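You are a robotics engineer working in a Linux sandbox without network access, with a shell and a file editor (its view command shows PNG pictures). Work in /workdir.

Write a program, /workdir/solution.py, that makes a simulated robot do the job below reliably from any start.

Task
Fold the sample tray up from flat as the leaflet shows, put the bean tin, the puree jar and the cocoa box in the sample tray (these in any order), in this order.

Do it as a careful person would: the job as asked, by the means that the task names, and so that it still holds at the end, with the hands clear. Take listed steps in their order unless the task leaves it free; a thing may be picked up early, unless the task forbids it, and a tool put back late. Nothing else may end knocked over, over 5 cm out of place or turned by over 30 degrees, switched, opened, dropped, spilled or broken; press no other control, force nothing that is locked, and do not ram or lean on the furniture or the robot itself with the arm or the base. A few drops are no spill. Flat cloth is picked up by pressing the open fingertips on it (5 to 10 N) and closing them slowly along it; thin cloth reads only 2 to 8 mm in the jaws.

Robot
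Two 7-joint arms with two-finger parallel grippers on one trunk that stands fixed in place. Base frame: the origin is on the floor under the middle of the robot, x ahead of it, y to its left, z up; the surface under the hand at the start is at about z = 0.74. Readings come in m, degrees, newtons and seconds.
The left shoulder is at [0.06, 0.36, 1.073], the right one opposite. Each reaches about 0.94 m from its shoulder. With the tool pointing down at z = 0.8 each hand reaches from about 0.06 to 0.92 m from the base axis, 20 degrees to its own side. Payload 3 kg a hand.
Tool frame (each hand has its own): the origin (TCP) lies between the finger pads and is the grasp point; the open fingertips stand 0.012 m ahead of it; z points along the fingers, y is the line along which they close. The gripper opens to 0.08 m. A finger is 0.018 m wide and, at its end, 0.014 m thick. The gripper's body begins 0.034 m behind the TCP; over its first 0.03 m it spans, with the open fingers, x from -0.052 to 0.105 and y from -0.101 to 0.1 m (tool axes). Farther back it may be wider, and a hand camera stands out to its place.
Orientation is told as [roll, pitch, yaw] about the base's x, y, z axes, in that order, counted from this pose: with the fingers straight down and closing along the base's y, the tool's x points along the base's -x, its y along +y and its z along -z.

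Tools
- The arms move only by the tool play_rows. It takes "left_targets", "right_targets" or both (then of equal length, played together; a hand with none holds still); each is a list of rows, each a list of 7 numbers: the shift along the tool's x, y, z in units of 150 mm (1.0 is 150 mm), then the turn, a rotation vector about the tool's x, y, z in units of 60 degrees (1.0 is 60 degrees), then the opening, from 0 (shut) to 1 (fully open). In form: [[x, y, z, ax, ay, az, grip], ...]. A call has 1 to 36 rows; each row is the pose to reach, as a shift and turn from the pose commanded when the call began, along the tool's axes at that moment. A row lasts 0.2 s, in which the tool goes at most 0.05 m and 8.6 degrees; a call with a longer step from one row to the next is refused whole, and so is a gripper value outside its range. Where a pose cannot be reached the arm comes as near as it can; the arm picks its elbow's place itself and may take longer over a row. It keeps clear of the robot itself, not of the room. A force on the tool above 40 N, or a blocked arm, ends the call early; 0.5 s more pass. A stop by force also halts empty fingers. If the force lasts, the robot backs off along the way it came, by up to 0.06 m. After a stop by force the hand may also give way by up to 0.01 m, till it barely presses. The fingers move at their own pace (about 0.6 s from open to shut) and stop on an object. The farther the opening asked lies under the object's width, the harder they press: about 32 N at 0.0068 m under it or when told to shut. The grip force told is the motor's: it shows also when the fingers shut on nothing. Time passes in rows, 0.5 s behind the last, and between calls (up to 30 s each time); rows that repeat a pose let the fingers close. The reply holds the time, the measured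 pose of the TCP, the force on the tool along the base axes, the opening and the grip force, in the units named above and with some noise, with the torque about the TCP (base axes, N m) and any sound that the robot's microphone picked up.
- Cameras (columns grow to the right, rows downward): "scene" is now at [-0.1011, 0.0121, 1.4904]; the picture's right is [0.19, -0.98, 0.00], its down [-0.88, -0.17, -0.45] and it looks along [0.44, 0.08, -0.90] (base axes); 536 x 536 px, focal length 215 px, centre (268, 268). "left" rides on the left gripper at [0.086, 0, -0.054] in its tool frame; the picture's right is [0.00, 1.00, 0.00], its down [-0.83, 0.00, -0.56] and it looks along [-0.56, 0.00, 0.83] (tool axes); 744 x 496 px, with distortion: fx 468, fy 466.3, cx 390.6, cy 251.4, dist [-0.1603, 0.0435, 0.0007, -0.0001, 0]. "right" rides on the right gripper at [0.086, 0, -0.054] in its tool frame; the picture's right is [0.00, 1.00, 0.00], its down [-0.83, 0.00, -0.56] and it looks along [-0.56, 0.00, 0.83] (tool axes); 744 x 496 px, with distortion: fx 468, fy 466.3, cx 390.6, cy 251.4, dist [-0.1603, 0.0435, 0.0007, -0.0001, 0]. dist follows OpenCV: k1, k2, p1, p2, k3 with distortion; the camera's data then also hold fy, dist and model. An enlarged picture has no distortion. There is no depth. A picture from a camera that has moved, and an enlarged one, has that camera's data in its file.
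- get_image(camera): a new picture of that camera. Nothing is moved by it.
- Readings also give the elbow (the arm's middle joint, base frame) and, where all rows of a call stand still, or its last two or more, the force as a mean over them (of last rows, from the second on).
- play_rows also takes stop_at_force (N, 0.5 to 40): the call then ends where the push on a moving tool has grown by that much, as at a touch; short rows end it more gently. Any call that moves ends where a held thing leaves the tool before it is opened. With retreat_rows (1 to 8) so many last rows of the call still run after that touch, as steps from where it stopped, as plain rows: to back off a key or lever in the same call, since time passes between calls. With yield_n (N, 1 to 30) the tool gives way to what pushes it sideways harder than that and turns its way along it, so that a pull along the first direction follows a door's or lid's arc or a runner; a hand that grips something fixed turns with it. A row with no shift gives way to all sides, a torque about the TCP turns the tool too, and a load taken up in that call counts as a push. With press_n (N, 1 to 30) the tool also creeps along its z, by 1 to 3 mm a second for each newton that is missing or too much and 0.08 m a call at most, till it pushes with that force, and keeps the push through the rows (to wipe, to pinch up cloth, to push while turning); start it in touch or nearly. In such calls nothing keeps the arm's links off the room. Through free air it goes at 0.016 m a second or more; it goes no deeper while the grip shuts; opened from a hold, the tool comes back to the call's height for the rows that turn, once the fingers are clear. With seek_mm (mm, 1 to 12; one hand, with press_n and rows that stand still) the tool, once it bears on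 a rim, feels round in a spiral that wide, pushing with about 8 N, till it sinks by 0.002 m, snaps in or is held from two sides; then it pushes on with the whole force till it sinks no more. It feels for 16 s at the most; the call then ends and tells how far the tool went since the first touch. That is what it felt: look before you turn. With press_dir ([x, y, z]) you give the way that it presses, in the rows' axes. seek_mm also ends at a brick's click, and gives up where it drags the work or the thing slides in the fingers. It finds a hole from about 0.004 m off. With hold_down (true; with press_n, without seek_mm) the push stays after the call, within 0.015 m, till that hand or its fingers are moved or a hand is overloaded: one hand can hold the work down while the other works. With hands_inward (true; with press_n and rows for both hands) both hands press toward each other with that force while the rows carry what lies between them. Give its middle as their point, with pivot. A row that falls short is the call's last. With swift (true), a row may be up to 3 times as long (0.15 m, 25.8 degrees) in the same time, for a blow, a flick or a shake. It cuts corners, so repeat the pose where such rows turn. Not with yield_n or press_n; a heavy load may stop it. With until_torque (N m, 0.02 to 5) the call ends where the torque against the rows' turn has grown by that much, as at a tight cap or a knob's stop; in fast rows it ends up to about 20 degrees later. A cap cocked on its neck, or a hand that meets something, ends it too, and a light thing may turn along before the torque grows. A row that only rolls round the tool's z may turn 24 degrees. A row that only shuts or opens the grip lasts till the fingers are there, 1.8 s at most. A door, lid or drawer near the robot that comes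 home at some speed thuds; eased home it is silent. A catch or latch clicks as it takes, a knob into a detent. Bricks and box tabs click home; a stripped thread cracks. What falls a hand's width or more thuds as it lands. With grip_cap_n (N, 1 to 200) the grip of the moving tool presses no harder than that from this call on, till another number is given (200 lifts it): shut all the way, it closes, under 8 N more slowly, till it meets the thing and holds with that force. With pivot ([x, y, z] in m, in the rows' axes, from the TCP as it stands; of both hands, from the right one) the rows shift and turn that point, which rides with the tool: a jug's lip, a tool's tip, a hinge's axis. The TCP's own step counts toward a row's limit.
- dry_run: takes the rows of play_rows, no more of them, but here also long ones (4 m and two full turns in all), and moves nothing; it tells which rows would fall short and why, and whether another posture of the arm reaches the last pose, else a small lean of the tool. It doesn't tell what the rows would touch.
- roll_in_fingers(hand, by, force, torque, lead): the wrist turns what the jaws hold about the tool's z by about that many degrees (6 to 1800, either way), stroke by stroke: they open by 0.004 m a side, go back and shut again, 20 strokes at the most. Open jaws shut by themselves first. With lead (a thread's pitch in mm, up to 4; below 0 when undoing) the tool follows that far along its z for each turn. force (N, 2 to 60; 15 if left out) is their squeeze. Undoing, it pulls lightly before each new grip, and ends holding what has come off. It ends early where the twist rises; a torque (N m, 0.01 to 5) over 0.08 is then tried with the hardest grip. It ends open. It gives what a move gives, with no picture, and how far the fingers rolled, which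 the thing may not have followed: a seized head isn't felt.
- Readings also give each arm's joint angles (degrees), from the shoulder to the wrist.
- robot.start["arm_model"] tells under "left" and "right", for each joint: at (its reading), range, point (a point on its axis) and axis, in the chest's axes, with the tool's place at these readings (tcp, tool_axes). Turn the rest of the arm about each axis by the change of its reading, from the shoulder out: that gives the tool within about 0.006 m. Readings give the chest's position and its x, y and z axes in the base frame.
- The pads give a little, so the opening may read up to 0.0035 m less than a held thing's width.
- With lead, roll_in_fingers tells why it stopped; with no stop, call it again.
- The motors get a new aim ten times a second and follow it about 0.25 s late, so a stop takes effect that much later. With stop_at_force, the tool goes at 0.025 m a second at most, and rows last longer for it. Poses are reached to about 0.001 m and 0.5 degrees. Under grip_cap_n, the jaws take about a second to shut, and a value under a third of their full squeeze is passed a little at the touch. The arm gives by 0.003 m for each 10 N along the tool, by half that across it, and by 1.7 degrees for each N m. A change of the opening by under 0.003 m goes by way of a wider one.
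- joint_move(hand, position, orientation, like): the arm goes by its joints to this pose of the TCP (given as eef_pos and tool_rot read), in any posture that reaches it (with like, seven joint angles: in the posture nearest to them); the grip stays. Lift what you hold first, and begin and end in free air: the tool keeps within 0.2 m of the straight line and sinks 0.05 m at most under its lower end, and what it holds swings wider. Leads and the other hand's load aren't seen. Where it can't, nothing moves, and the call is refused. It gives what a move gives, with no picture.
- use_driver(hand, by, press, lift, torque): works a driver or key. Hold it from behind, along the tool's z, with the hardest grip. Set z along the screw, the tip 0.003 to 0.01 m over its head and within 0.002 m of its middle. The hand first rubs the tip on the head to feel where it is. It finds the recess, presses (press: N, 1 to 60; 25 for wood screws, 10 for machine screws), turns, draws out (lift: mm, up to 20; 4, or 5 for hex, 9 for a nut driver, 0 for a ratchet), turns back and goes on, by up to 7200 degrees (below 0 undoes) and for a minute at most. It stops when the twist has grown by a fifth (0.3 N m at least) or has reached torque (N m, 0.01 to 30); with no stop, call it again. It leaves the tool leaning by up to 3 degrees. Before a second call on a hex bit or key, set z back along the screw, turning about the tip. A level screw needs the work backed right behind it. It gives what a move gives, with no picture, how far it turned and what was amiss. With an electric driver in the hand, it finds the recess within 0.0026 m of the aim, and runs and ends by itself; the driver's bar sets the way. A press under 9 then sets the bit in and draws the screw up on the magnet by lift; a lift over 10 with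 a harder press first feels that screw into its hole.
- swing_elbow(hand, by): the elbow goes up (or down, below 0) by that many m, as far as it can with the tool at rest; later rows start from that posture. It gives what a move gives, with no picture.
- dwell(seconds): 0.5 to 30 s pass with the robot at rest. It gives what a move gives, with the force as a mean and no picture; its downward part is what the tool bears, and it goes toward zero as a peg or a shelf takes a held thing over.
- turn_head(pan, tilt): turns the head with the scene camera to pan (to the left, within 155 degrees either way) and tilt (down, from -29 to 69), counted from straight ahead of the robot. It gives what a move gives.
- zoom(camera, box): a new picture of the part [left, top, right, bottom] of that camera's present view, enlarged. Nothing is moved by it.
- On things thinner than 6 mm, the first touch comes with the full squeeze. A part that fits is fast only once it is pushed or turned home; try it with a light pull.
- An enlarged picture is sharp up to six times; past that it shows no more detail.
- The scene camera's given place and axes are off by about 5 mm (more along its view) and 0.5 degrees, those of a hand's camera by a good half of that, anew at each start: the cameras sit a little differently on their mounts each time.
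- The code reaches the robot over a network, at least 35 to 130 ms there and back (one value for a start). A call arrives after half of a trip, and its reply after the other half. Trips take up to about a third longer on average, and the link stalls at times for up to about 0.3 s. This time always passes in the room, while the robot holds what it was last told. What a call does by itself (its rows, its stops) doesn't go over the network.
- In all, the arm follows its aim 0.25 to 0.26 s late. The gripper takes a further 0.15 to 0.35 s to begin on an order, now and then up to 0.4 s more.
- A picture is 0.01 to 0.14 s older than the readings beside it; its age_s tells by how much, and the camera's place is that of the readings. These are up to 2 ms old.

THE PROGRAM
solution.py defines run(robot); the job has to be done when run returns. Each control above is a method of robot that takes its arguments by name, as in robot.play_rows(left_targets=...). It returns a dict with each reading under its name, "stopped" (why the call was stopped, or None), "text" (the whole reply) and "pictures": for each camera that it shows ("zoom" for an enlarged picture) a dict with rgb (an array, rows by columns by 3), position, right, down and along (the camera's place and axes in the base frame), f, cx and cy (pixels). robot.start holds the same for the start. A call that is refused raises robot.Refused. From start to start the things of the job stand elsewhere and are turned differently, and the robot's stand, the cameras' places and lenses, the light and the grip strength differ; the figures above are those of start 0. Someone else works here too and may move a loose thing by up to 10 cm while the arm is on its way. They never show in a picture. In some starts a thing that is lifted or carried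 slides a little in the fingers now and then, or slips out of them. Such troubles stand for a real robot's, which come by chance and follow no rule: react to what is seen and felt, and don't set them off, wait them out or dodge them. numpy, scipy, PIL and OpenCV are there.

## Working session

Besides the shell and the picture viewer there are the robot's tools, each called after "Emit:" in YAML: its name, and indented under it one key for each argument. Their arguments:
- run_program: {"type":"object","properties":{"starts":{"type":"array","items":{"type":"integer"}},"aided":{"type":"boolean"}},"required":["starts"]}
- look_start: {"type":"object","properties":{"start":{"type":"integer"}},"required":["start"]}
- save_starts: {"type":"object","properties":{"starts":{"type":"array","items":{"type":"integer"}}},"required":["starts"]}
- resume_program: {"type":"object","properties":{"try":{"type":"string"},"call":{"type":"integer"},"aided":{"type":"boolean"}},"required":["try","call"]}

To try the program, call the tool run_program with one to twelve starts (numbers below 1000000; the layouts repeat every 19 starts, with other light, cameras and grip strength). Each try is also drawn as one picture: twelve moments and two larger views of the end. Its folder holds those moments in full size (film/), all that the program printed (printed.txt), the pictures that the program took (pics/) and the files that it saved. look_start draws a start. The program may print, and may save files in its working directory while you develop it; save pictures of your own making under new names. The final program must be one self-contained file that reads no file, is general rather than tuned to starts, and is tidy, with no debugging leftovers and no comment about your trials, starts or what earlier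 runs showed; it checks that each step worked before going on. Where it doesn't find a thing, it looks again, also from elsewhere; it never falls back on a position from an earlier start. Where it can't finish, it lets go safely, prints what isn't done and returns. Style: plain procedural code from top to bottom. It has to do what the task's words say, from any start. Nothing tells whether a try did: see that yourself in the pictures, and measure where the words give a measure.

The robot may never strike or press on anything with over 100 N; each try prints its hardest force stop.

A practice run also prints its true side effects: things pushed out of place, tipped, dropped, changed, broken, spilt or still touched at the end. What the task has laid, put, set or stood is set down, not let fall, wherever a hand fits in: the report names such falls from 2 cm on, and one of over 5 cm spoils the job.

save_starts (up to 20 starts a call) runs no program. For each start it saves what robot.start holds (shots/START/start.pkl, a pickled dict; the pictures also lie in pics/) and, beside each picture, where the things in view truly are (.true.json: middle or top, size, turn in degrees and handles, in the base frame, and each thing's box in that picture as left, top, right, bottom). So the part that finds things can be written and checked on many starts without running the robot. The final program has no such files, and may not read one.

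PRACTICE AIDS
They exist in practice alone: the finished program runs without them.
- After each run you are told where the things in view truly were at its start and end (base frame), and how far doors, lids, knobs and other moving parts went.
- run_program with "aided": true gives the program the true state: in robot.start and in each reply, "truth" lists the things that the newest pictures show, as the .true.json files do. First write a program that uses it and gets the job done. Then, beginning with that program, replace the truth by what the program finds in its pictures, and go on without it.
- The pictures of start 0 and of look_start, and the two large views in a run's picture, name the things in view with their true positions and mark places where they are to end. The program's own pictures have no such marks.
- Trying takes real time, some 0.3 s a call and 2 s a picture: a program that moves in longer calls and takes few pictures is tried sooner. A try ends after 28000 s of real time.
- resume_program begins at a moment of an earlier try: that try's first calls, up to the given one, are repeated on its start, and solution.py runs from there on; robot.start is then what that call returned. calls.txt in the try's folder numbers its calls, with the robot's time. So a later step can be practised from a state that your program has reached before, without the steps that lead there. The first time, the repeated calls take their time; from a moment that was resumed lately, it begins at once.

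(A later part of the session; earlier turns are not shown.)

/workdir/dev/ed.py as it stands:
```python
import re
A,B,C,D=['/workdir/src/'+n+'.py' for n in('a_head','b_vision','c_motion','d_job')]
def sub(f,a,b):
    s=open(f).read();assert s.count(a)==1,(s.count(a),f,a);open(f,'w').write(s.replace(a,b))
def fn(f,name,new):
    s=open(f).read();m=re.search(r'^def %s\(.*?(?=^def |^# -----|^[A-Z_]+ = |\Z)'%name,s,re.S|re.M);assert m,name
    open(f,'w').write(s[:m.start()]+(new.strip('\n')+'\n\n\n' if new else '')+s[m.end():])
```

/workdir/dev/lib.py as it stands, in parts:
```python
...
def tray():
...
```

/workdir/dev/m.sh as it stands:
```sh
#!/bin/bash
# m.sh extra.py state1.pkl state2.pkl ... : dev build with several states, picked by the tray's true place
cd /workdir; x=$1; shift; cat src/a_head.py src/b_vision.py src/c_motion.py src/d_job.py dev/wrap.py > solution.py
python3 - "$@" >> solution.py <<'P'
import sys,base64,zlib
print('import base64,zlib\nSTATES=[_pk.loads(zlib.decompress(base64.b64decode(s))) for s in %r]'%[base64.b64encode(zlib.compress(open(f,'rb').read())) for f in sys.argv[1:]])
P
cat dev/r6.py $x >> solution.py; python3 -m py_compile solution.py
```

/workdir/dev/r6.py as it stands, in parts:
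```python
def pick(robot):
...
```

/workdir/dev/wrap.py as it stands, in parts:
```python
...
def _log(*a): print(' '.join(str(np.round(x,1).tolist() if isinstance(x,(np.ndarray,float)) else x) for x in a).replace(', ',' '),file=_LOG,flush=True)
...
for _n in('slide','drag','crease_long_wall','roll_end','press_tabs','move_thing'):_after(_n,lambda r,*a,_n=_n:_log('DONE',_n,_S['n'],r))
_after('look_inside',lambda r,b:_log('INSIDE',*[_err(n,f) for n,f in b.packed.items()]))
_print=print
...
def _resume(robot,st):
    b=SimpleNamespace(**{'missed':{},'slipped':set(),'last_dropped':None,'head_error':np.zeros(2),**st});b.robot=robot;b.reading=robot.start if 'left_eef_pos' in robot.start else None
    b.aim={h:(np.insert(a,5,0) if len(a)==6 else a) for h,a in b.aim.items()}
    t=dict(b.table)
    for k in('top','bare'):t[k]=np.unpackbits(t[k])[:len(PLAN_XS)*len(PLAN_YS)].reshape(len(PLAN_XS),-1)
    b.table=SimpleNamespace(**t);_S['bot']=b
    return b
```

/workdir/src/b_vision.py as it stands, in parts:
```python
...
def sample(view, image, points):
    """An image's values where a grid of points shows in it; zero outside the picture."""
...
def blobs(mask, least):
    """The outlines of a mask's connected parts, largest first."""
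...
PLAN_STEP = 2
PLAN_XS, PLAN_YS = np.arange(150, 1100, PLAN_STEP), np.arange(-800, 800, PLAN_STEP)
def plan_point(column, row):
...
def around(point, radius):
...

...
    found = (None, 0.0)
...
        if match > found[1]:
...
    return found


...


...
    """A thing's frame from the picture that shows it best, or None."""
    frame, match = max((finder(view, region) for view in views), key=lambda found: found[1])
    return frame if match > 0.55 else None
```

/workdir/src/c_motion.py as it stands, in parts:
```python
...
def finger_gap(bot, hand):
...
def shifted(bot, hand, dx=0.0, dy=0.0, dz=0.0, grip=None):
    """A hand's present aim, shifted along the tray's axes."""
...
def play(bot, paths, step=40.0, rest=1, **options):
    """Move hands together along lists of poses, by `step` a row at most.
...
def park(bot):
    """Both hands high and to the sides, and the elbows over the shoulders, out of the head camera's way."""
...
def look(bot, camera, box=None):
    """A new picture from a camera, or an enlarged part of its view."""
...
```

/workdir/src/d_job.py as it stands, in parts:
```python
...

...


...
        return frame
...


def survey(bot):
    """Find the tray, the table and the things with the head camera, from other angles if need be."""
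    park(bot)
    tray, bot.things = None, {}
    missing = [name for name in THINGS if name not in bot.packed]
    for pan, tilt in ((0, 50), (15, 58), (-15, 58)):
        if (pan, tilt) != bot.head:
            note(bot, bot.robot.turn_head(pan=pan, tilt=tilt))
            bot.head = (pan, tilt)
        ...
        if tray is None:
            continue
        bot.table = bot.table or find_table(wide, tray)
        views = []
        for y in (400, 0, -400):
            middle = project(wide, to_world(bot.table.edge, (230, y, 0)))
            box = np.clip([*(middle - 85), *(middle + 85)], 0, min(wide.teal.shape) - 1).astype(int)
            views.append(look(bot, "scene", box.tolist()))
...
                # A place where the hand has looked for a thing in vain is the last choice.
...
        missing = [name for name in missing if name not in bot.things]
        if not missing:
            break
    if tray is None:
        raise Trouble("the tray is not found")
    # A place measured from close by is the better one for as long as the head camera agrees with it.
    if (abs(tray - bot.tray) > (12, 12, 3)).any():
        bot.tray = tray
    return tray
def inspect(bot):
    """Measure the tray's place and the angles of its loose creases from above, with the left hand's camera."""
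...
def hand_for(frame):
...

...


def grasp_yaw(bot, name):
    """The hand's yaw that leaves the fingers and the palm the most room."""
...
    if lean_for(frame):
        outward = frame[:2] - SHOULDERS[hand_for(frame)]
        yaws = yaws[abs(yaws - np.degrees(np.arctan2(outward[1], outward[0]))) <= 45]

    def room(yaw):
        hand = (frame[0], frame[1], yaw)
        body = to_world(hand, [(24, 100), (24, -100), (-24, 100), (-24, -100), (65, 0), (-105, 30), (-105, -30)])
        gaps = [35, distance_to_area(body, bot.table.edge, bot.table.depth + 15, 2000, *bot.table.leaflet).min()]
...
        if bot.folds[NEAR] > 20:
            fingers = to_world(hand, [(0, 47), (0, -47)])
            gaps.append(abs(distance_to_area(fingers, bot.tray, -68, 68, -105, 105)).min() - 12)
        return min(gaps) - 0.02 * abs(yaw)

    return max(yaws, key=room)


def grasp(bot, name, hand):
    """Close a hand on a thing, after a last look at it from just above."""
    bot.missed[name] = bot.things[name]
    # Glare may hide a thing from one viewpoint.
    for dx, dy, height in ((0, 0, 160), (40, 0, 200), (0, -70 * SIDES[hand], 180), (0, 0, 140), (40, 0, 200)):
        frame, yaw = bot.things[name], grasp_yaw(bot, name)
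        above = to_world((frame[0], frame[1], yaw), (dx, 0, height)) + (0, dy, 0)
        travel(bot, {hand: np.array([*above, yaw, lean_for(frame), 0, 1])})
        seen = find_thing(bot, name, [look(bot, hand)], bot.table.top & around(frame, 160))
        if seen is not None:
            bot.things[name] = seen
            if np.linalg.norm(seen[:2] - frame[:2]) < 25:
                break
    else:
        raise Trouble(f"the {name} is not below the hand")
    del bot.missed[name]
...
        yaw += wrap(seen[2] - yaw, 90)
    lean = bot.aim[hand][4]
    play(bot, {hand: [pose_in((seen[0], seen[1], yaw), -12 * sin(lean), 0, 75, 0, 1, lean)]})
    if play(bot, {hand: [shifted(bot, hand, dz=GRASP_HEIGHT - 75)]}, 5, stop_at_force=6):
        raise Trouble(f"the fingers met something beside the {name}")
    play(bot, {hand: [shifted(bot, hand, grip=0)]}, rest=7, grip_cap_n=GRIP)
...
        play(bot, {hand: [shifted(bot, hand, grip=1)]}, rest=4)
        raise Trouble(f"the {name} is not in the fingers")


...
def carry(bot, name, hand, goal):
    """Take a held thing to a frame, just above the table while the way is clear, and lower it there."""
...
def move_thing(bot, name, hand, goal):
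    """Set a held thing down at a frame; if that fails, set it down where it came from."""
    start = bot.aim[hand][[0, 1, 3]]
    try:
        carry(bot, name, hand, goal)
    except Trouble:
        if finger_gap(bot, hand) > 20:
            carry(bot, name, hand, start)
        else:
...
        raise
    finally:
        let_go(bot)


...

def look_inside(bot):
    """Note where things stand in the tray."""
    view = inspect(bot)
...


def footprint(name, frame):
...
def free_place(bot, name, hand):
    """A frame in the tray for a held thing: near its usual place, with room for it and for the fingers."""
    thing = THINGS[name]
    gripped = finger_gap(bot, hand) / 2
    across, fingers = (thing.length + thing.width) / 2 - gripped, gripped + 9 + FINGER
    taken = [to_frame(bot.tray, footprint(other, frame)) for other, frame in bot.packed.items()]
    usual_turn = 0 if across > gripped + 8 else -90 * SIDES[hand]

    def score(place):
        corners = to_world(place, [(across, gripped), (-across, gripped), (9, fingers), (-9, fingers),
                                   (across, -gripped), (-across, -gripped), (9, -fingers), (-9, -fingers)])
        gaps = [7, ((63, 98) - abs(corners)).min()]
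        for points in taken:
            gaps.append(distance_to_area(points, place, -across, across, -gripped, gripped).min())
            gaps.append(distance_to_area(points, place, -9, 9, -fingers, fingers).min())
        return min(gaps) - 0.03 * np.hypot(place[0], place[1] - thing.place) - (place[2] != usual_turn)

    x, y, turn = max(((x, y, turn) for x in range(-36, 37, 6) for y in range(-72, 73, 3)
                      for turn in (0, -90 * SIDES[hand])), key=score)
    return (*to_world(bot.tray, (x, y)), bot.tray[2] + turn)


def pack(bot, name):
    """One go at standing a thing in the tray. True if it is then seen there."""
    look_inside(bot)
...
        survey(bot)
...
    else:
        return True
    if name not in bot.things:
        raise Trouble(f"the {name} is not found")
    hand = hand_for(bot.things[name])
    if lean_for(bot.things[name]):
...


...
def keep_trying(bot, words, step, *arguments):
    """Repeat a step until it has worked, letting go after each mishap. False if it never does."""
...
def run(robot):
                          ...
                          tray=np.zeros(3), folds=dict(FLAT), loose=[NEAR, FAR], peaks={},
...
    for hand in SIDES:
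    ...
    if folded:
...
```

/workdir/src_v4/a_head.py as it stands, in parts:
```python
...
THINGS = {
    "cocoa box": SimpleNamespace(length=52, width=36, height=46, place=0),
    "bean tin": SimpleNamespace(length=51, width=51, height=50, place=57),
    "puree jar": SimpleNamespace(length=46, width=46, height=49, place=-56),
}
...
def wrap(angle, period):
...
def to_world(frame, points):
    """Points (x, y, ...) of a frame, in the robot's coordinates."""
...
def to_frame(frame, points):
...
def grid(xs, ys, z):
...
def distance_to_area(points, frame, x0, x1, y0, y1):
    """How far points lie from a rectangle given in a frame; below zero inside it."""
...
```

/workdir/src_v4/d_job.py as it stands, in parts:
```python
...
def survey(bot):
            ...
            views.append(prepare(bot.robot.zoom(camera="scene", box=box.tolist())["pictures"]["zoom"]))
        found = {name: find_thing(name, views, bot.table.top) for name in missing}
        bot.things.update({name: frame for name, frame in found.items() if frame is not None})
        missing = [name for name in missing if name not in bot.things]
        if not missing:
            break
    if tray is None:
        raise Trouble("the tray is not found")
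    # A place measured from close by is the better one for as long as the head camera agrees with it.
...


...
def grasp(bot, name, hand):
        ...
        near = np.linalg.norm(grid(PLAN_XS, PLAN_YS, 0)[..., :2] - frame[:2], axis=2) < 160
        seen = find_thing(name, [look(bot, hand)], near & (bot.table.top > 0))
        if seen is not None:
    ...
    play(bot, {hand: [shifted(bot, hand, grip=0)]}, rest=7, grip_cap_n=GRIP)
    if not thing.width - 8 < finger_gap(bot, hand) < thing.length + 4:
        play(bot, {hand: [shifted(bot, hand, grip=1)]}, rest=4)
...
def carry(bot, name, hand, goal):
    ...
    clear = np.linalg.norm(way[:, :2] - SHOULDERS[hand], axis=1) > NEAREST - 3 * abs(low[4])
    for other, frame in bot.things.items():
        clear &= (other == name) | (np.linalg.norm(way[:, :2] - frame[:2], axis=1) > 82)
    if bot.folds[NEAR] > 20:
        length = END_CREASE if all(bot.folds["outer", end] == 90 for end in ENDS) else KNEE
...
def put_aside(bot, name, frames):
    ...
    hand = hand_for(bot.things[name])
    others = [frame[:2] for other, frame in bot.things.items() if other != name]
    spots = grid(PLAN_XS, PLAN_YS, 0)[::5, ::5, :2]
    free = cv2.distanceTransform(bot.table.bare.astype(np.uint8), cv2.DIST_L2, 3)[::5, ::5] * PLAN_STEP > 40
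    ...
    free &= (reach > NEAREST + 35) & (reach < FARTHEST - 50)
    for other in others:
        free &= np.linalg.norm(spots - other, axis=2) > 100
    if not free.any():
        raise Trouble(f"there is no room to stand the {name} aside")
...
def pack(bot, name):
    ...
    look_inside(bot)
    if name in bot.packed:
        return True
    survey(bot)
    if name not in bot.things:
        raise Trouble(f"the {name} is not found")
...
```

View /tmp/a.png

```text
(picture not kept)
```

```bash
cd /workdir; grep -c "find_fallen" src/*.py; python3 - <<'E'
import sys;sys.path.insert(0,'dev')
from ed import *
if 'find_fallen' in open(B).read(): sys.exit()
fn(B,'find_thing','''
def find_fallen(view, region):
    """A thing on its side shows as a patch of its size that is neither table nor card."""
    other = sample(view, ~(view.cream | view.teal) & (view.bright > 0.2), grid(PLAN_XS, PLAN_YS, 26)) > 0.5
    other = cv2.morphologyEx(other.astype(np.uint8), cv2.MORPH_OPEN, np.ones((3, 3))) & region
    other = cv2.morphologyEx(other, cv2.MORPH_CLOSE, np.ones((7, 7)))
    found = (None, 0.0)
    for outline in blobs(cv2.morphologyEx(other, cv2.MORPH_OPEN, np.ones((7, 7))), 250):
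        middle, sides, angle = cv2.minAreaRect(outline)
        shares = np.array(sides) * PLAN_STEP / 53
        match = np.minimum(shares, 1 / shares).prod()
        if match > found[1]:
            found = (np.array([*plan_point(*middle), wrap(-angle, 90)]), match)
    return found


FINDERS = {"bean tin": find_tin, "puree jar": find_jar, "cocoa box": find_box}


def best_sighting(finder, views, region):
    """A thing's frame from the picture that shows it best, or None."""
    frame, match = max((finder(view, region) for view in views), key=lambda found: found[1])
    return frame if match > 0.55 else None
''')
sub(D,'''def survey(bot):''','''def neighbours(bot, name):
    return [frame for other, frame in {**bot.things, **bot.packed}.items() if other != name]


def find_thing(bot, name, views, region):
    """A thing's frame within a region of the table, or None. One that has slipped may lie on its side."""
    frame = best_sighting(FINDERS[name], views, region)
    if frame is not None or name not in bot.slipped:
        return frame
    region = region & (to_frame(bot.table.edge, grid(PLAN_XS, PLAN_YS, 0))[..., 0] < bot.table.depth)
    for other in neighbours(bot, name):
        region = region & ~around(other, 38)
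    return best_sighting(find_fallen, views, region)


def survey(bot):''')
sub(D,'''        found = {name: find_thing(name, views, bot.table.top) for name in missing}
        # A place where the hand has looked for a thing in vain is the last choice.
        for name in set(missing) & set(bot.missed):
            elsewhere = find_thing(name, views, bot.table.top & ~around(bot.missed[name], 80))
            found[name] = found[name] if elsewhere is None else elsewhere
        bot.things.update({name: frame for name, frame in found.items() if frame is not None})
''','''        for name in sorted(missing, key=lambda name: name in bot.slipped):
            regions = [bot.table.top]
            if name in bot.missed:
                # A place where the hand has looked for a thing in vain is the last choice.
                regions.append(bot.table.top & ~around(bot.missed[name], 80))
            for region in regions:
                frame = find_thing(bot, name, views, region)
                if frame is not None:
                    bot.things[name] = frame
''')
sub(D,'''def grasp_yaw(bot, name):
    """The hand's yaw that leaves the fingers and the palm the most room."""
    frame, thing = bot.things[name], THINGS[name]
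    yaws = np.arange(-90, 91, 15) if thing.length == thing.width else wrap(frame[2] + np.array([0, 90]), 180)
''','''def is_round(bot, name):
    """Whether a thing can be gripped from any side."""
    return THINGS[name].length == THINGS[name].width and name not in bot.slipped


def grasp_yaw(bot, name):
    """The hand's yaw that leaves the fingers and the palm the most room."""
    frame = bot.things[name]
    yaws = np.arange(-90, 91, 15) if is_round(bot, name) else wrap(frame[2] + np.array([0, 90]), 180)
''')
sub(D,'''        gaps += [distance_to_area(other[:2], hand, -9, 9, -54, 54) - 30
                 for other_name, other in bot.things.items() if other_name != name]
''','''        gaps += [distance_to_area(other[:2], hand, -9, 9, -54, 54) - 30 for other in neighbours(bot, name)]
''')
sub(D,"seen = find_thing(name, [look(bot, hand)]","seen = find_thing(bot, name, [look(bot, hand)]")
sub(D,'''    thing = THINGS[name]
    if thing.length != thing.width:
        yaw +=''','''    if not is_round(bot, name):
        yaw +=''')
sub(D,"    if not thing.width - 8 < finger_gap(bot, hand) < thing.length + 4:","    if not THINGS[name].width - 8 < finger_gap(bot, hand) < THINGS[name].length + 5:")
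sub(D,'''    for other, frame in bot.things.items():
        clear &= (other == name) | (np.linalg.norm(way[:, :2] - frame[:2], axis=1) > 82)
''','''    for other in neighbours(bot, name):
        clear &= np.linalg.norm(way[:, :2] - other[:2], axis=1) > 82
''')
sub(D,'''            carry(bot, name, hand, start)
        raise
''','''            carry(bot, name, hand, start)
        else:
            bot.slipped.add(name)
            bot.last_dropped = name
        raise
''')
sub(D,'''    others = [frame[:2] for other, frame in bot.things.items() if other != name]
''','')
sub(D,'''    for other in others:
        free &= np.linalg.norm(spots - other, axis=2) > 100
''','''    for other in neighbours(bot, name):
        free &= np.linalg.norm(spots - other[:2], axis=2) > 100
''')
fn(D,'look_inside','''
def look_inside(bot):
    """Note where things stand in the tray."""
    view = inspect(bot)
    inside = distance_to_area(grid(PLAN_XS, PLAN_YS, 0), bot.tray, -60, 60, -96, 96) < 0
    bot.packed = {}
    for name in sorted(THINGS, key=lambda name: name in bot.slipped):
        frame = find_thing(bot, name, [view], inside)
        if frame is not None:
            bot.packed[name] = frame
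''')
sub(D,'''    if name in bot.packed:
        return True
    survey(bot)
    if name not in bot.things:''','''    if name not in bot.packed:
        survey(bot)
    elif name == bot.last_dropped:
        # It has only fallen in, so it is taken up again and set down properly.
        bot.things, bot.last_dropped = {name: bot.packed.pop(name)}, None
    else:
        return True
    if name not in bot.things:''')
sub(D,"things={}, missed={}, packed={}, head_error=np.zeros(2))","head_error=np.zeros(2), things={}, missed={}, packed={}, slipped=set(), last_dropped=None)")
sub('/workdir/dev/wrap.py',"{'missed':{},","{'missed':{},'slipped':set(),'last_dropped':None,")
E
cat > /tmp/x.py <<'E'
def drop(bot,name,x,y):
    survey(bot);hand=hand_for(bot.things[name]);grasp(bot,name,hand)
    up=shifted(bot,hand,dz=78);over=up.copy();over[:2]=to_world(bot.tray,(x,y))
    play(bot,{hand:[up,over]},20,2);play(bot,{hand:[shifted(bot,hand,grip=1)]},rest=10)
    park(bot);bot.robot.get_image(camera='scene');t=_S['T'][name];_log('DROPPED',name,np.array(t['centre'])*1e3,t['tilt'])
    bot.slipped.add(name);bot.last_dropped=name
def main(robot):
    bot=pick(robot);look_inside(bot)
    drop(bot,'bean tin',0,119);keep_trying(bot,'tin',pack,'bean tin')
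    drop(bot,'puree jar',0,-112);keep_trying(bot,'jar',pack,'puree jar');park(bot)
E
dev/m.sh /tmp/x.py runs/062_start59/state412.pkl
```

```text
src/a_head.py:0
src/b_vision.py:0
src/c_motion.py:0
src/d_job.py:0
```

Emit:
resume_program:
  try: "062_start59"
  call: 411
  aided: true

```text
start 59: the program ran to its end; ended at 988 s after 95 calls; force stops 0; side effects: none; picture: runs/064_start59/film.png
truly, at the start (base frame, m): sample tray middle [0.616, -0.098, 0.741], turned -103.0 degrees; bean tin middle [0.512, 0.259, 0.765], turned -135.0 degrees; sample tray inside top [0.62, -0.099, 0.742], turned -103.0 degrees; puree jar middle [0.523, -0.284, 0.766], turned -74.0 degrees; cocoa box middle [0.762, -0.35, 0.763], turned 106.0 degrees; sample tray left front ear middle [0.555, 0.052, 0.741], turned to 0.0 degrees (shut 90.0, open 0.0); sample tray left outer wall middle [0.646, 0.033, 0.741], turned to 0.0 degrees (shut 90.0, open 0.0); sample tray left wall top middle [0.653, 0.063, 0.741], turned to -0.0 degrees (shut 90.0, open 0.0); sample tray front wall middle [0.524, -0.077, 0.741], turned to 0.0 degrees (shut 90.0, open 0.0); sample tray left inner wall middle [0.659, 0.093, 0.741], turned to -0.0 degrees (shut 90.0, open 0.0); sample tray right inner wall middle [0.573, -0.289, 0.741], turned to 0.0 degrees (shut 90.0, open 0.0); sample tray right wall top middle [0.58, -0.259, 0.741], turned to 0.0 degrees (shut 90.0, open 0.0); sample tray right outer wall middle [0.587, -0.229, 0.741], turned to -0.0 degrees (shut 90.0, open 0.0); sample tray left back ear middle [0.736, 0.011, 0.741], turned to 0.0 degrees (shut 90.0, open 0.0); sample tray right front ear middle [0.496, -0.207, 0.741], turned to 0.0 degrees (shut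 90.0, open 0.0); sample tray right back ear middle [0.678, -0.248, 0.741], turned to 0.0 degrees (shut 90.0, open 0.0)
truly, at the end (base frame, m): sample tray middle [0.537, -0.004, 0.741], turned -91.0 degrees; bean tin middle [0.54, 0.055, 0.767], turned -137.0 degrees; sample tray inside top [0.541, -0.005, 0.742], turned -91.0 degrees; puree jar middle [0.541, -0.074, 0.765], turned 178.0 degrees; cocoa box middle [0.537, -0.005, 0.765], turned 179.0 degrees
truly, parts that move: sample tray left front ear turns from 90 (shut) to 0 (open) degrees: 0 at the start, 0 to 89.5 on the way, 89.5 at the end; sample tray left outer wall turns from 90 (shut) to 0 (open) degrees: 0 at the start, 0 to 89.5 on the way, 89.5 at the end; sample tray left wall top turns from 90 (shut) to 0 (open) degrees: -0 at the start, -0 to 87.9 on the way, 87.8 at the end; sample tray front wall turns from 90 (shut) to 0 (open) degrees: 0 at the start, 0 to 85.6 on the way, 85.6 at the end; sample tray left inner wall turns from 90 (shut) to 0 (open) degrees: -0 at the start, -0 to 91.5 on the way, 91.5 at the end; sample tray right inner wall turns from 90 (shut) to 0 (open) degrees: 0 at the start, 0 to 92.1 on the way, 92.1 at the end; sample tray right wall top turns from 90 (shut) to 0 (open) degrees: 0 at the start, 0 to 87.3 on the way, 87.2 at the end; sample tray right outer wall turns from 90 (shut) to 0 (open) degrees: -0 at the start, -0 to 89.5 on the way, 89.5 at the end
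```

```bash
cd /workdir; r=$(ls -d runs/* | tail -1); grep -vE "^#|^INSPECT" $r/log.txt | cut -c1-130 | head -40
```

```text
INSIDE box [537 -1 -92] e-0,-0,-0
SURVEY 11 [538.4 0.1 -1.1] tin [632 300 0] e3,1 jar [515 -422 0] e-2,-3 edge [448.0 0.0 0.0] 360.0
GRASP 17 tin [630 300 0] e1,1 left yaw 0.0 gap 50.4
DROPPED bean tin [542.0 150.0 765.0] 0
INSIDE box [537 -5 -92] e0,0,-1
SURVEY 34 [538.4 -4.9 -1.1] jar [515 -422 0] e-2,-3 tin [544 150 0] e2,0 edge [448.0 0.0 0.0] 360.0
GRASP 40 tin [542 148 0] e0,-2 left yaw -90.0 gap 49.8
DONE move_thing 46 None
INSIDE box [537 -5 -92] e-0,0,-1 tin [540 54 0] e0,-1
SURVEY 56 [537.9 -4.4 -1.1] jar [516 -422 0] e-1,-3 edge [448.0 0.0 0.0] 360.0
GRASP 63 jar [519 -422 0] e2,2 right yaw 0.0 gap 45.1
DROPPED puree jar [533.0 -150.0 763.0] 90
INSIDE box [537 -4 -91] e-0,1,0 tin [540 54 0] e0,-1
SURVEY 78 [537.9 -4.9 -0.9] jar [525 -149 0] e-8,1 TILT90 edge [448.0 0.0 0.0] 360.0
GRASP 84 jar [531 -158 0] e1,-8 TILT90 right yaw -90.0 gap 44.8
DONE move_thing 90 None
INSIDE box [537 -5 -91] e-0,0,0 tin [540 54 0] e0,-1 jar [542 -73 0] e1,1 TILT90
END 95 cpu 7.7 wall 22:16:08 from 22:13:32
```

```bash
cd /workdir; ls; wc -l src/*.py; cat dev/b.sh; ls runs | tail -5
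```

```text
__pycache__
dev
pics
runs
shots
solution.py
src
src_v1
src_v2
src_v3
src_v4
start0
tab.py
  139 src/a_head.py
  284 src/b_vision.py
  184 src/c_motion.py
  704 src/d_job.py
 1311 total
#!/bin/bash
# b.sh [final | extra.py [state.pkl]]
cd /workdir; cat src/a_head.py src/b_vision.py src/c_motion.py src/d_job.py > solution.py
if [ "$1" != final ]; then cat dev/wrap.py >> solution.py
 if [ -n "$2" ]; then python3 -c "
import sys,base64,zlib;print('import base64,zlib;STATE=_pk.loads(zlib.decompress(base64.b64decode(%r)))'%base64.b64encode(zlib.compress(open(sys.argv[1],'rb').read())))" $2 >> solution.py; fi
 if [ -n "$1" ]; then cat $1 >> solution.py; fi; fi
python3 -m py_compile solution.py
062_start70
062_start72
062_start73
063_start59
064_start59
```

```bash
cd /workdir; cat src/a_head.py src/b_vision.py
```

```text
"""Fold the sample tray up from its flat blank, then put the tin, the jar and the box in it.

Lengths are in mm and angles in degrees; heights count from the table top.
A frame is (x, y, yaw) on the table. The tray's frame has x across the tray, away from
the robot, and y along it. A hand's pose is (x, y, z, yaw, tilt, roll, grip), where
x, y, z is the point midway between the fingertips.
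"""
from itertools import product
from types import SimpleNamespace

import cv2
import numpy as np
from scipy.spatial.transform import Rotation

TABLE_TOP = np.array([0.0, 0.0, 740.0])
FINGERS_DOWN = np.diag([-1.0, 1.0, -1.0])
TCP_TO_TIPS = np.array([0.0, 0.0, 12.0])
TIPS_TO_CAMERA = np.array([86.0, 0.0, -66.0])
FINGER = 14.0
SIDES = {"left": 1, "right": -1}
NEAR, FAR = -1, 1
ENDS = (-1, 1)
EARS = [(side, end) for end in ENDS for side in (FAR, NEAR)]
# The angle of every crease: the long walls, the ears, and each end's outer and inner wall.
FLAT = dict.fromkeys([NEAR, FAR, *EARS, *((wall, end) for wall in ("outer", "inner") for end in ENDS)], 0)

# The blank: creases and free edges, measured from its middle.
WALL_CREASE, WALL_HEIGHT = 66.0, 57.0
EAR_CREASE, END_CREASE, KNEE, FLAP_EDGE = 103.5, 106.0, 163.0, 223.0
# The middle of a finished end wall.
END_WALL = 103.7

# For each thing: its size and its place along the tray.
THINGS = {
    "cocoa box": SimpleNamespace(length=52, width=36, height=46, place=0),
    "bean tin": SimpleNamespace(length=51, width=51, height=50, place=57),
    "puree jar": SimpleNamespace(length=46, width=46, height=49, place=-56),
}


class Trouble(Exception):
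    """A step did not go as planned."""


# ---------------------------------------------------------------- geometry

def cos(angle):
    return np.cos(np.radians(angle))


def sin(angle):
    return np.sin(np.radians(angle))


def wrap(angle, period):
    return (angle + period / 2) % period - period / 2


def to_world(frame, points):
    """Points (x, y, ...) of a frame, in the robot's coordinates."""
    out = np.array(points, float)
    x, y = out[..., 0].copy(), out[..., 1].copy()
    out[..., 0] = frame[0] + cos(frame[2]) * x - sin(frame[2]) * y
    out[..., 1] = frame[1] + sin(frame[2]) * x + cos(frame[2]) * y
    return out


def to_frame(frame, points):
    out = np.array(points, float)
    out[..., :2] -= frame[:2]
    return to_world((0, 0, -frame[2]), out)


def rectangle(x0, x1, y0, y1, z):
    return np.array([(x0, y0, z), (x1, y0, z), (x1, y1, z), (x0, y1, z)], float)


def grid(xs, ys, z):
    x, y = np.meshgrid(xs, ys, indexing="ij")
    return np.stack([x, y, np.full(x.shape, z)], -1).astype(float)


def distance_to_area(points, frame, x0, x1, y0, y1):
    """How far points lie from a rectangle given in a frame; below zero inside it."""
    local = to_frame(frame, points)
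    dx = np.maximum(x0 - local[..., 0], local[..., 0] - x1)
    dy = np.maximum(y0 - local[..., 1], local[..., 1] - y1)
    return np.hypot(np.maximum(dx, 0), np.maximum(dy, 0)) + np.minimum(np.maximum(dx, dy), 0)


def wall_points(side, wall, up, y, inward=0.0):
    """Points of a long wall standing at an angle: up the wall, along it, and off its inner face."""
    up, y, inward = np.broadcast_arrays(up, y, inward)
    return np.stack([side * (WALL_CREASE + up * cos(wall) - inward * sin(wall)), y,
                     1.5 + up * sin(wall) + inward * cos(wall)], -1)


def ear_points(side, end, wall, ear, up, out):
    out = np.array(out, float)
    return wall_points(side, wall, up, end * (EAR_CREASE + out * cos(ear)), out * sin(ear))


def end_panels(end, folds):
    """An end's outer and inner wall; the last two corners of each are its outer edge."""
    outer, inner = folds["outer", end], folds["outer", end] + folds["inner", end]
    foot = np.array([0, end * END_CREASE, 1.5])
    knee = foot + (KNEE - END_CREASE) * np.array([0, end * cos(outer), sin(outer)])
    edge = knee + (FLAP_EDGE - KNEE) * np.array([0, end * cos(inner), sin(inner)])
    across = np.array([[1, 0, 0], [-1, 0, 0]])
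    return [np.vstack([foot + WALL_CREASE * across, knee - WALL_CREASE * across]),
            np.vstack([knee + 63 * across, edge - 60.5 * across])]


def tray_panels(folds):
    """The card's panels in the tray's frame, for the given state of its folds."""
    panels = [rectangle(-WALL_CREASE, WALL_CREASE, -END_CREASE, END_CREASE, 1.5)]
    for side in (NEAR, FAR):
        panels.append(wall_points(side, folds[side], [0, 0, WALL_HEIGHT, WALL_HEIGHT],
                                  EAR_CREASE * np.array([-1, 1, 1, -1])))
    for side, end in EARS:
        panels.append(ear_points(side, end, folds[side], folds[side, end],
                                 [1.5, 55, 52, 38, 1.5], [0, 0, 36.5, 61.5, 61.5]))
    return panels + [panel for end in ENDS for panel in end_panels(end, folds)]


def tray_lines(folds):
    """Points on the thin pale lines seen from above: the slots and the cut edges of standing panels."""
    open_ends = [end for end in ENDS if folds["outer", end] < 80]
    lines = [grid(side * np.arange(22, 49, 2), [end * 100.3], 1.5)[:, 0] for side in (NEAR, FAR) for end in open_ends]
    out = np.arange(2, 61, 2)
    for end in ENDS:
        if 30 < folds["outer", end] + folds["inner", end] < 170:
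            lines.append(np.linspace(*end_panels(end, folds)[1][2:], 60))
    for side in (NEAR, FAR):
        if folds[side] > 45:
            lines.append(wall_points(side, folds[side], WALL_HEIGHT, np.arange(-100, 101, 2)))
            lines += [ear_points(side, end, folds[side], folds[side, end],
                                 np.interp(out, [0, 36.5, 61.5], [55, 52, 38]), out) for end in open_ends]
    return np.vstack(lines)
# ---------------------------------------------------------------- pictures

def project(view, points):
    ray = (points - view.position) @ view.axes.T
    return view.centre + view.f * ray[..., :2] / np.maximum(ray[..., 2:], 1.0)


def unproject(view, pixel, z):
    ray = np.append((pixel - view.centre) / view.f, 1) @ view.axes
    return view.position + ray * (z - view.position[2]) / min(ray[2], -1e-3)


def in_picture(view, points):
    pixels = project(view, points)
    return bool((pixels > 0).all() and (pixels < view.bright.shape[::-1]).all())


def sample(view, image, points):
    """An image's values where a grid of points shows in it; zero outside the picture."""
    pixels = project(view, points).astype(np.float32)
    return cv2.remap(np.asarray(image, np.float32), pixels[..., 0], pixels[..., 1], cv2.INTER_LINEAR)


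def prepare(picture):
    """A picture free of distortion, with colours relative to the table's, and its camera."""
    rgb, f = np.ascontiguousarray(picture["rgb"]), picture["f"]
    centre = np.array([picture["cx"], picture["cy"]]) - 0.5
    if picture.get("dist") is not None:
        lens = np.array([[f, 0, centre[0]], [0, picture["fy"], centre[1]], [0, 0, 1]])
        f = 0.92 * f
        ideal = np.array([[f, 0, centre[0]], [0, f, centre[1]], [0, 0, 1]])
        rgb = cv2.undistort(rgb, lens, np.array(picture["dist"], float), None, ideal)
    view = SimpleNamespace(position=np.array(picture["position"]) * 1000 - TABLE_TOP, f=f, centre=centre,
                           axes=np.array([picture[name] for name in ("right", "down", "along")]))
    rgb = cv2.GaussianBlur(rgb.astype(np.float32), (0, 0), 0.7)
    seen = sample(view, rgb, grid(np.arange(300, 800, 5), np.arange(-600, 600, 5), 0)).reshape(-1, 3)
    pale = seen[(seen[:, 0] > 0.85 * seen[:, 1]) & (seen[:, 0] < 1.3 * seen[:, 1]) & (seen[:, 1] > 30)]
    if len(pale) < 20:
        raise Trouble("the table is not in the picture")
    view.colour = rgb / np.median(pale[pale[:, 1] >= np.median(pale[:, 1])], axis=0)
    view.bright = view.colour.mean(axis=2)
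    red = (view.colour[..., 0] + 0.02) / (view.colour[..., 1] + 0.02)
    blue = (view.colour[..., 2] + 0.02) / (view.colour[..., 1] + 0.02)
    view.teal = (red < 0.68) & (blue > 0.9) & (blue < 1.5)
    view.orange = (red > 1.15) & (red - 1 > 0.7 * (1 - blue)) & (blue < 1.15)
    view.purple = (red > 1.22) & (blue > 1.3) & (view.bright > 0.18)
    view.cream = (abs(red - 1) < 0.09) & (abs(blue - 1) < 0.09) & (view.bright > 0.45)
    return view


def covered(view, evidence, panels):
    """The sum of the evidence within the outline that convex panels have in a picture."""
    canvas = np.zeros(evidence.shape, np.uint8)
    for panel in panels:
        corners = np.round(np.clip(project(view, panel), -4000, 4000) * 16).astype(np.int32)
        cv2.fillConvexPoly(canvas, cv2.convexHull(corners), 1, shift=4)
    return cv2.mean(evidence, canvas)[0] * cv2.countNonZero(canvas)


def climb(score, start, steps, moves=None):
    """The values that score best, by a pattern search with shrinking steps."""
    values = np.array(start, float)
    moves = np.eye(len(values)) if moves is None else moves
    best = score(values)
    for step in steps:
        for _ in range(12):
            before = best
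            for change in np.vstack([moves, -moves]) * step:
                trial = score(values + change)
                if trial > best:
                    values, best = values + change, trial
            if best == before:
                break
    return values


def blobs(mask, least):
    """The outlines of a mask's connected parts, largest first."""
    outlines = cv2.findContours(mask.astype(np.uint8), cv2.RETR_EXTERNAL, cv2.CHAIN_APPROX_NONE)[0]
    return sorted((o for o in outlines if cv2.contourArea(o) >= least), key=cv2.contourArea, reverse=True)


def filled(shape, outline):
    return cv2.fillPoly(np.zeros(shape, np.uint8), [outline], 1)


# ---------------------------------------------------------------- finding the tray, the table and the things

PLAN_STEP = 2
PLAN_XS, PLAN_YS = np.arange(150, 1100, PLAN_STEP), np.arange(-800, 800, PLAN_STEP)


def plan_point(column, row):
    return np.stack([PLAN_XS[0] + PLAN_STEP * row, PLAN_YS[0] + PLAN_STEP * column], -1)


def around(point, radius):
    return np.linalg.norm(grid(PLAN_XS, PLAN_YS, 0)[..., :2] - point[:2], axis=2) < radius


def within(region, point):
    row, column = np.round((point[:2] - plan_point(0, 0)) / PLAN_STEP).astype(int)
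    return 0 <= row < region.shape[0] and 0 <= column < region.shape[1] and bool(region[row, column])


def angles_to_try(crease):
    if crease in EARS:
        return range(-28, 101, 4)
    if crease in (NEAR, FAR):
        return range(0, 105, 4)
    return range(0, 91, 10) if crease[0] == "outer" else range(0, 181, 15)


def fit_tray(view, guess, folds, loose=(), close=False):
    """The tray's frame and the angles of its loose creases that explain a picture best, or None."""
    teal = view.teal.astype(np.float32)
    evidence = teal - (~view.teal & (view.bright > 0.3) & (view.colour[..., 2] < 1.15 * view.colour[..., 0]))
    # The card's brown cut edges are redder than its face and darker than the table.
    ridges = cv2.morphologyEx(view.colour[..., 0] - view.colour[..., 2], cv2.MORPH_TOPHAT, np.ones((9, 9)))
    on_table = cv2.dilate(view.teal.astype(np.uint8), np.ones((7, 7))) == 0
    ridges = np.maximum(ridges, on_table * cv2.morphologyEx(view.colour[..., 2], cv2.MORPH_BLACKHAT, np.ones((9, 9))))
    if close:
        evidence[(ridges > 0.05) & (evidence < 0)] = 0
    ridges = cv2.GaussianBlur(np.clip(ridges / 0.15 - 0.15, 0, 1), (0, 0), 1.5)
    least, most = ([angles_to_try(crease)[k] for crease in loose] for k in (0, -1))

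    def state(values):
        return values[:3] * (1, 1, 0.5), {**folds, **dict(zip(loose, np.clip(values[3:], least, most)))}

    def total(image, values):
        frame, angles = state(values)
        return covered(view, image, [to_world(frame, panel) for panel in tray_panels(angles)])

    def score(values):
        frame, angles = state(values)
        lines = sample(view, ridges, to_world(frame, tray_lines(angles))[None]).sum() if close else 0
        # An ear counts as folded only if its edge shows there.
        return total(evidence, values) + 25 * lines - 150 * sum(angles[ear] > 45 for ear in EARS)

    def scan(values, creases):
        trials = np.array(list(product(*map(angles_to_try, creases))))
        candidates = np.tile(values, (len(trials), 1))
        candidates[:, [3 + loose.index(crease) for crease in creases]] = trials
        return max([values, *candidates], key=score)

    values = np.array([guess[0], guess[1], 2 * guess[2]] + [folds[crease] for crease in loose], float)
    moves = np.eye(len(values))
    groups = [[("outer", end), ("inner", end)] for end in ENDS if ("outer", end) in loose]
    for creases in groups:
        values = scan(values, creases)
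    groups += [[crease] for crease in loose if crease in (NEAR, FAR, *EARS)]
    values = climb(score, values, (16, 8, 4, 2, 1), moves[:3])
    # The base may also shift under its walls while their tops stay where they are.
    shear = np.array([1, 0, 0] + [crease if crease in (NEAR, FAR) else 0 for crease in loose])
    for _ in range(2 if loose else 0):
        for creases in groups:
            values = scan(values, creases)
        values = max((values + shear * shift for shift in range(-12, 13, 2)), key=score)
        values = climb(score, values, (2, 1, 0.5), np.vstack([moves, shear]))
    area = total(np.ones_like(teal), values)
    if total(teal, values) > 0.45 * area and total(view.cream.astype(np.float32), values) < 0.2 * area:
        return state(values)
    return None


def find_tray(view, folds):
    """The tray's frame from a wide picture, or None."""
    teal = sample(view, view.teal, grid(PLAN_XS, PLAN_YS, 0)) > 0.5
    teal[:, abs(PLAN_YS) > 560] = False
    fits = []
    for outline in blobs(cv2.morphologyEx(teal.astype(np.uint8), cv2.MORPH_CLOSE, np.ones((3, 3))), 2500)[:3]:
        rows, columns = np.nonzero(filled(teal.shape, cv2.convexHull(outline)))
        points = plan_point(columns, rows)
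        along = np.linalg.eigh(np.cov(points.T))[1][:, 1]
        guess = (*points.mean(axis=0), wrap(np.degrees(np.arctan2(along[1], along[0])) - 90, 180))
        fits.append(fit_tray(view, guess, folds))
    return min((fit[0] for fit in fits if fit), key=lambda frame: np.hypot(frame[0], frame[1]), default=None)


def find_table(view, tray):
    """The table's outline and bare parts, a frame on its near edge, and the depth up to the leaflet."""
    plan = grid(PLAN_XS, PLAN_YS, 0)
    cream = (sample(view, view.cream, plan) > 0.5).astype(np.uint8)
    blank = np.minimum(distance_to_area(plan, tray, -123, 123, -165, 165),
                       distance_to_area(plan, tray, -66, 66, -225, 225))
    solid = cv2.morphologyEx(cream, cv2.MORPH_OPEN, np.ones((9, 9)))
    parts = [o for o in blobs(solid, 1500) if blank[filled(cream.shape, o) > 0].min() < 40]
    if not parts:
        raise Trouble("the table is not found")
    # The near edge is the line that most of the border lies on; the arms and the blank hide parts of it.
    shown = cv2.fillPoly(np.zeros_like(cream), parts, 1)
    columns = np.flatnonzero((abs(PLAN_YS) < 450) & shown.any(axis=0))
    border = plan_point(columns, shown.argmax(axis=0)[columns])
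    edge = max((np.array([x, 0, yaw]) for x in range(150, 600, 2) for yaw in np.arange(-10, 10.1, 0.5)),
               key=lambda line: np.maximum(5 - abs(to_frame(line, border)[:, 0]), 0).sum())
    top = filled(cream.shape, cv2.convexHull(np.vstack(parts))) & (to_frame(edge, plan)[..., 0] > 0)
    drawings = (sample(view, view.teal, plan) > 0.5) & (blank > 15) & (cv2.erode(top, np.ones((15, 15))) > 0)
    drawings = to_frame(edge, plan[cv2.morphologyEx(drawings.astype(np.uint8), cv2.MORPH_OPEN, np.ones((7, 7))) > 0])
    drawings = drawings[drawings[:, 0] > 250]
    if len(drawings) < 200:
        raise Trouble("the leaflet is not found")
    lowest = drawings[drawings[:, 0] < drawings[:, 0].min() + 130]
    return SimpleNamespace(top=top, edge=edge, bare=top & (cream | (blank < 15)), depth=drawings[:, 0].min() - 58,
                           leaflet=(lowest[:, 1].min() - 25, lowest[:, 1].max() + 25))


def find_tin(view, region):
    """The tin shows a darker disc in a bright ring."""
    image = sample(view, view.colour[..., 2], grid(PLAN_XS, PLAN_YS, THINGS["bean tin"].height))
    widened = cv2.dilate(image, cv2.getStructuringElement(cv2.MORPH_CROSS, (3, 3)))
    x, y = np.meshgrid(*[np.arange(-14, 15) * PLAN_STEP] * 2)
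    radius, sector = np.hypot(x, y), np.round(np.arctan2(y, x) * 4 / np.pi) % 8

    def mean(values, part):
        return cv2.filter2D(values, -1, (part / part.sum()).astype(np.float32))

    ring, disc = abs(radius - 21.5) < 1.5, abs(radius - 14.5) < 2
    score = np.min([mean(widened, ring & (sector == k)) - mean(image, disc & (sector == k)) for k in range(8)], axis=0)
    score = np.maximum(score, 0) * region * (mean(image, radius < 17) < 1.0)
    row, column = np.unravel_index(cv2.GaussianBlur(score, (0, 0), 1).argmax(), score.shape)
    return np.array([*plan_point(column, row), 0.0]), score[row, column] / 0.45


def find_jar(view, region):
    """The jar shows its purple lid."""
    purple = sample(view, view.purple, grid(PLAN_XS, PLAN_YS, THINGS["puree jar"].height - 6)) * region > 0.5
    for outline in blobs(purple, 100)[:1]:
        hull = cv2.moments(cv2.convexHull(outline))
        share = hull["m00"] * PLAN_STEP ** 2 / 1900
        return np.array([*plan_point(hull["m10"] / hull["m00"], hull["m01"] / hull["m00"]), 0.0]), min(share, 1 / share)
    return None, 0.0


def find_box(view, region):
    """The box is orange but for its lettering and a label low on its side; its length is its frame's y."""
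    box = THINGS["cocoa box"]
    top, foot = (rectangle(-box.width / 2, box.width / 2, -box.length / 2, box.length / 2, z) for z in (box.height, 0))
    found = (None, 0.0)
    # Glare and lettering leave holes in the top.
    solid = cv2.fillPoly(np.zeros(view.orange.shape, np.uint8), blobs(view.orange, 100), 1)
    for outline in blobs(cv2.morphologyEx(solid, cv2.MORPH_OPEN, np.ones((5, 5))), 150):
        hull = filled(view.orange.shape, cv2.convexHull(outline)).astype(np.float32)
        middle = unproject(view, outline[:, 0].mean(axis=0), 0.7 * box.height)
        area = hull.sum() * (np.linalg.norm(middle - view.position) / view.f) ** 2
        if not (within(region, middle) and 1000 < area < 8000):
            continue
        ones, inside, missing = np.ones_like(hull), 1.2 * hull - 0.2, 1 - hull

        def score(frame):
            return (covered(view, inside, [to_world(frame, np.vstack([top, foot]))])
                    - covered(view, missing, [to_world(frame, top)]))

        frame = max((climb(score, (*middle[:2], yaw), (8, 4, 2, 1, 0.5)) for yaw in (-60, 0, 60)), key=score)
        lid, body = [to_world(frame, top)], [to_world(frame, np.vstack([top, foot]))]
        match = min(covered(view, hull, lid) / max(covered(view, ones, lid), 1), covered(view, hull, body) / hull.sum())
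        if in_picture(view, body[0]) and match ** 2 > found[1]:
            found = (frame, match ** 2)
    return found


def find_fallen(view, region):
    """A thing on its side shows as a patch of its size that is neither table nor card."""
    other = sample(view, ~(view.cream | view.teal) & (view.bright > 0.2), grid(PLAN_XS, PLAN_YS, 26)) > 0.5
    other = cv2.morphologyEx(other.astype(np.uint8), cv2.MORPH_OPEN, np.ones((3, 3))) & region
    other = cv2.morphologyEx(other, cv2.MORPH_CLOSE, np.ones((7, 7)))
    found = (None, 0.0)
    for outline in blobs(cv2.morphologyEx(other, cv2.MORPH_OPEN, np.ones((7, 7))), 250):
        middle, sides, angle = cv2.minAreaRect(outline)
        shares = np.array(sides) * PLAN_STEP / 53
        match = np.minimum(shares, 1 / shares).prod()
        if match > found[1]:
            found = (np.array([*plan_point(*middle), wrap(-angle, 90)]), match)
    return found


FINDERS = {"bean tin": find_tin, "puree jar": find_jar, "cocoa box": find_box}


def best_sighting(finder, views, region):
    """A thing's frame from the picture that shows it best, or None."""
    frame, match = max((finder(view, region) for view in views), key=lambda found: found[1])
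    return frame if match > 0.55 else None
```

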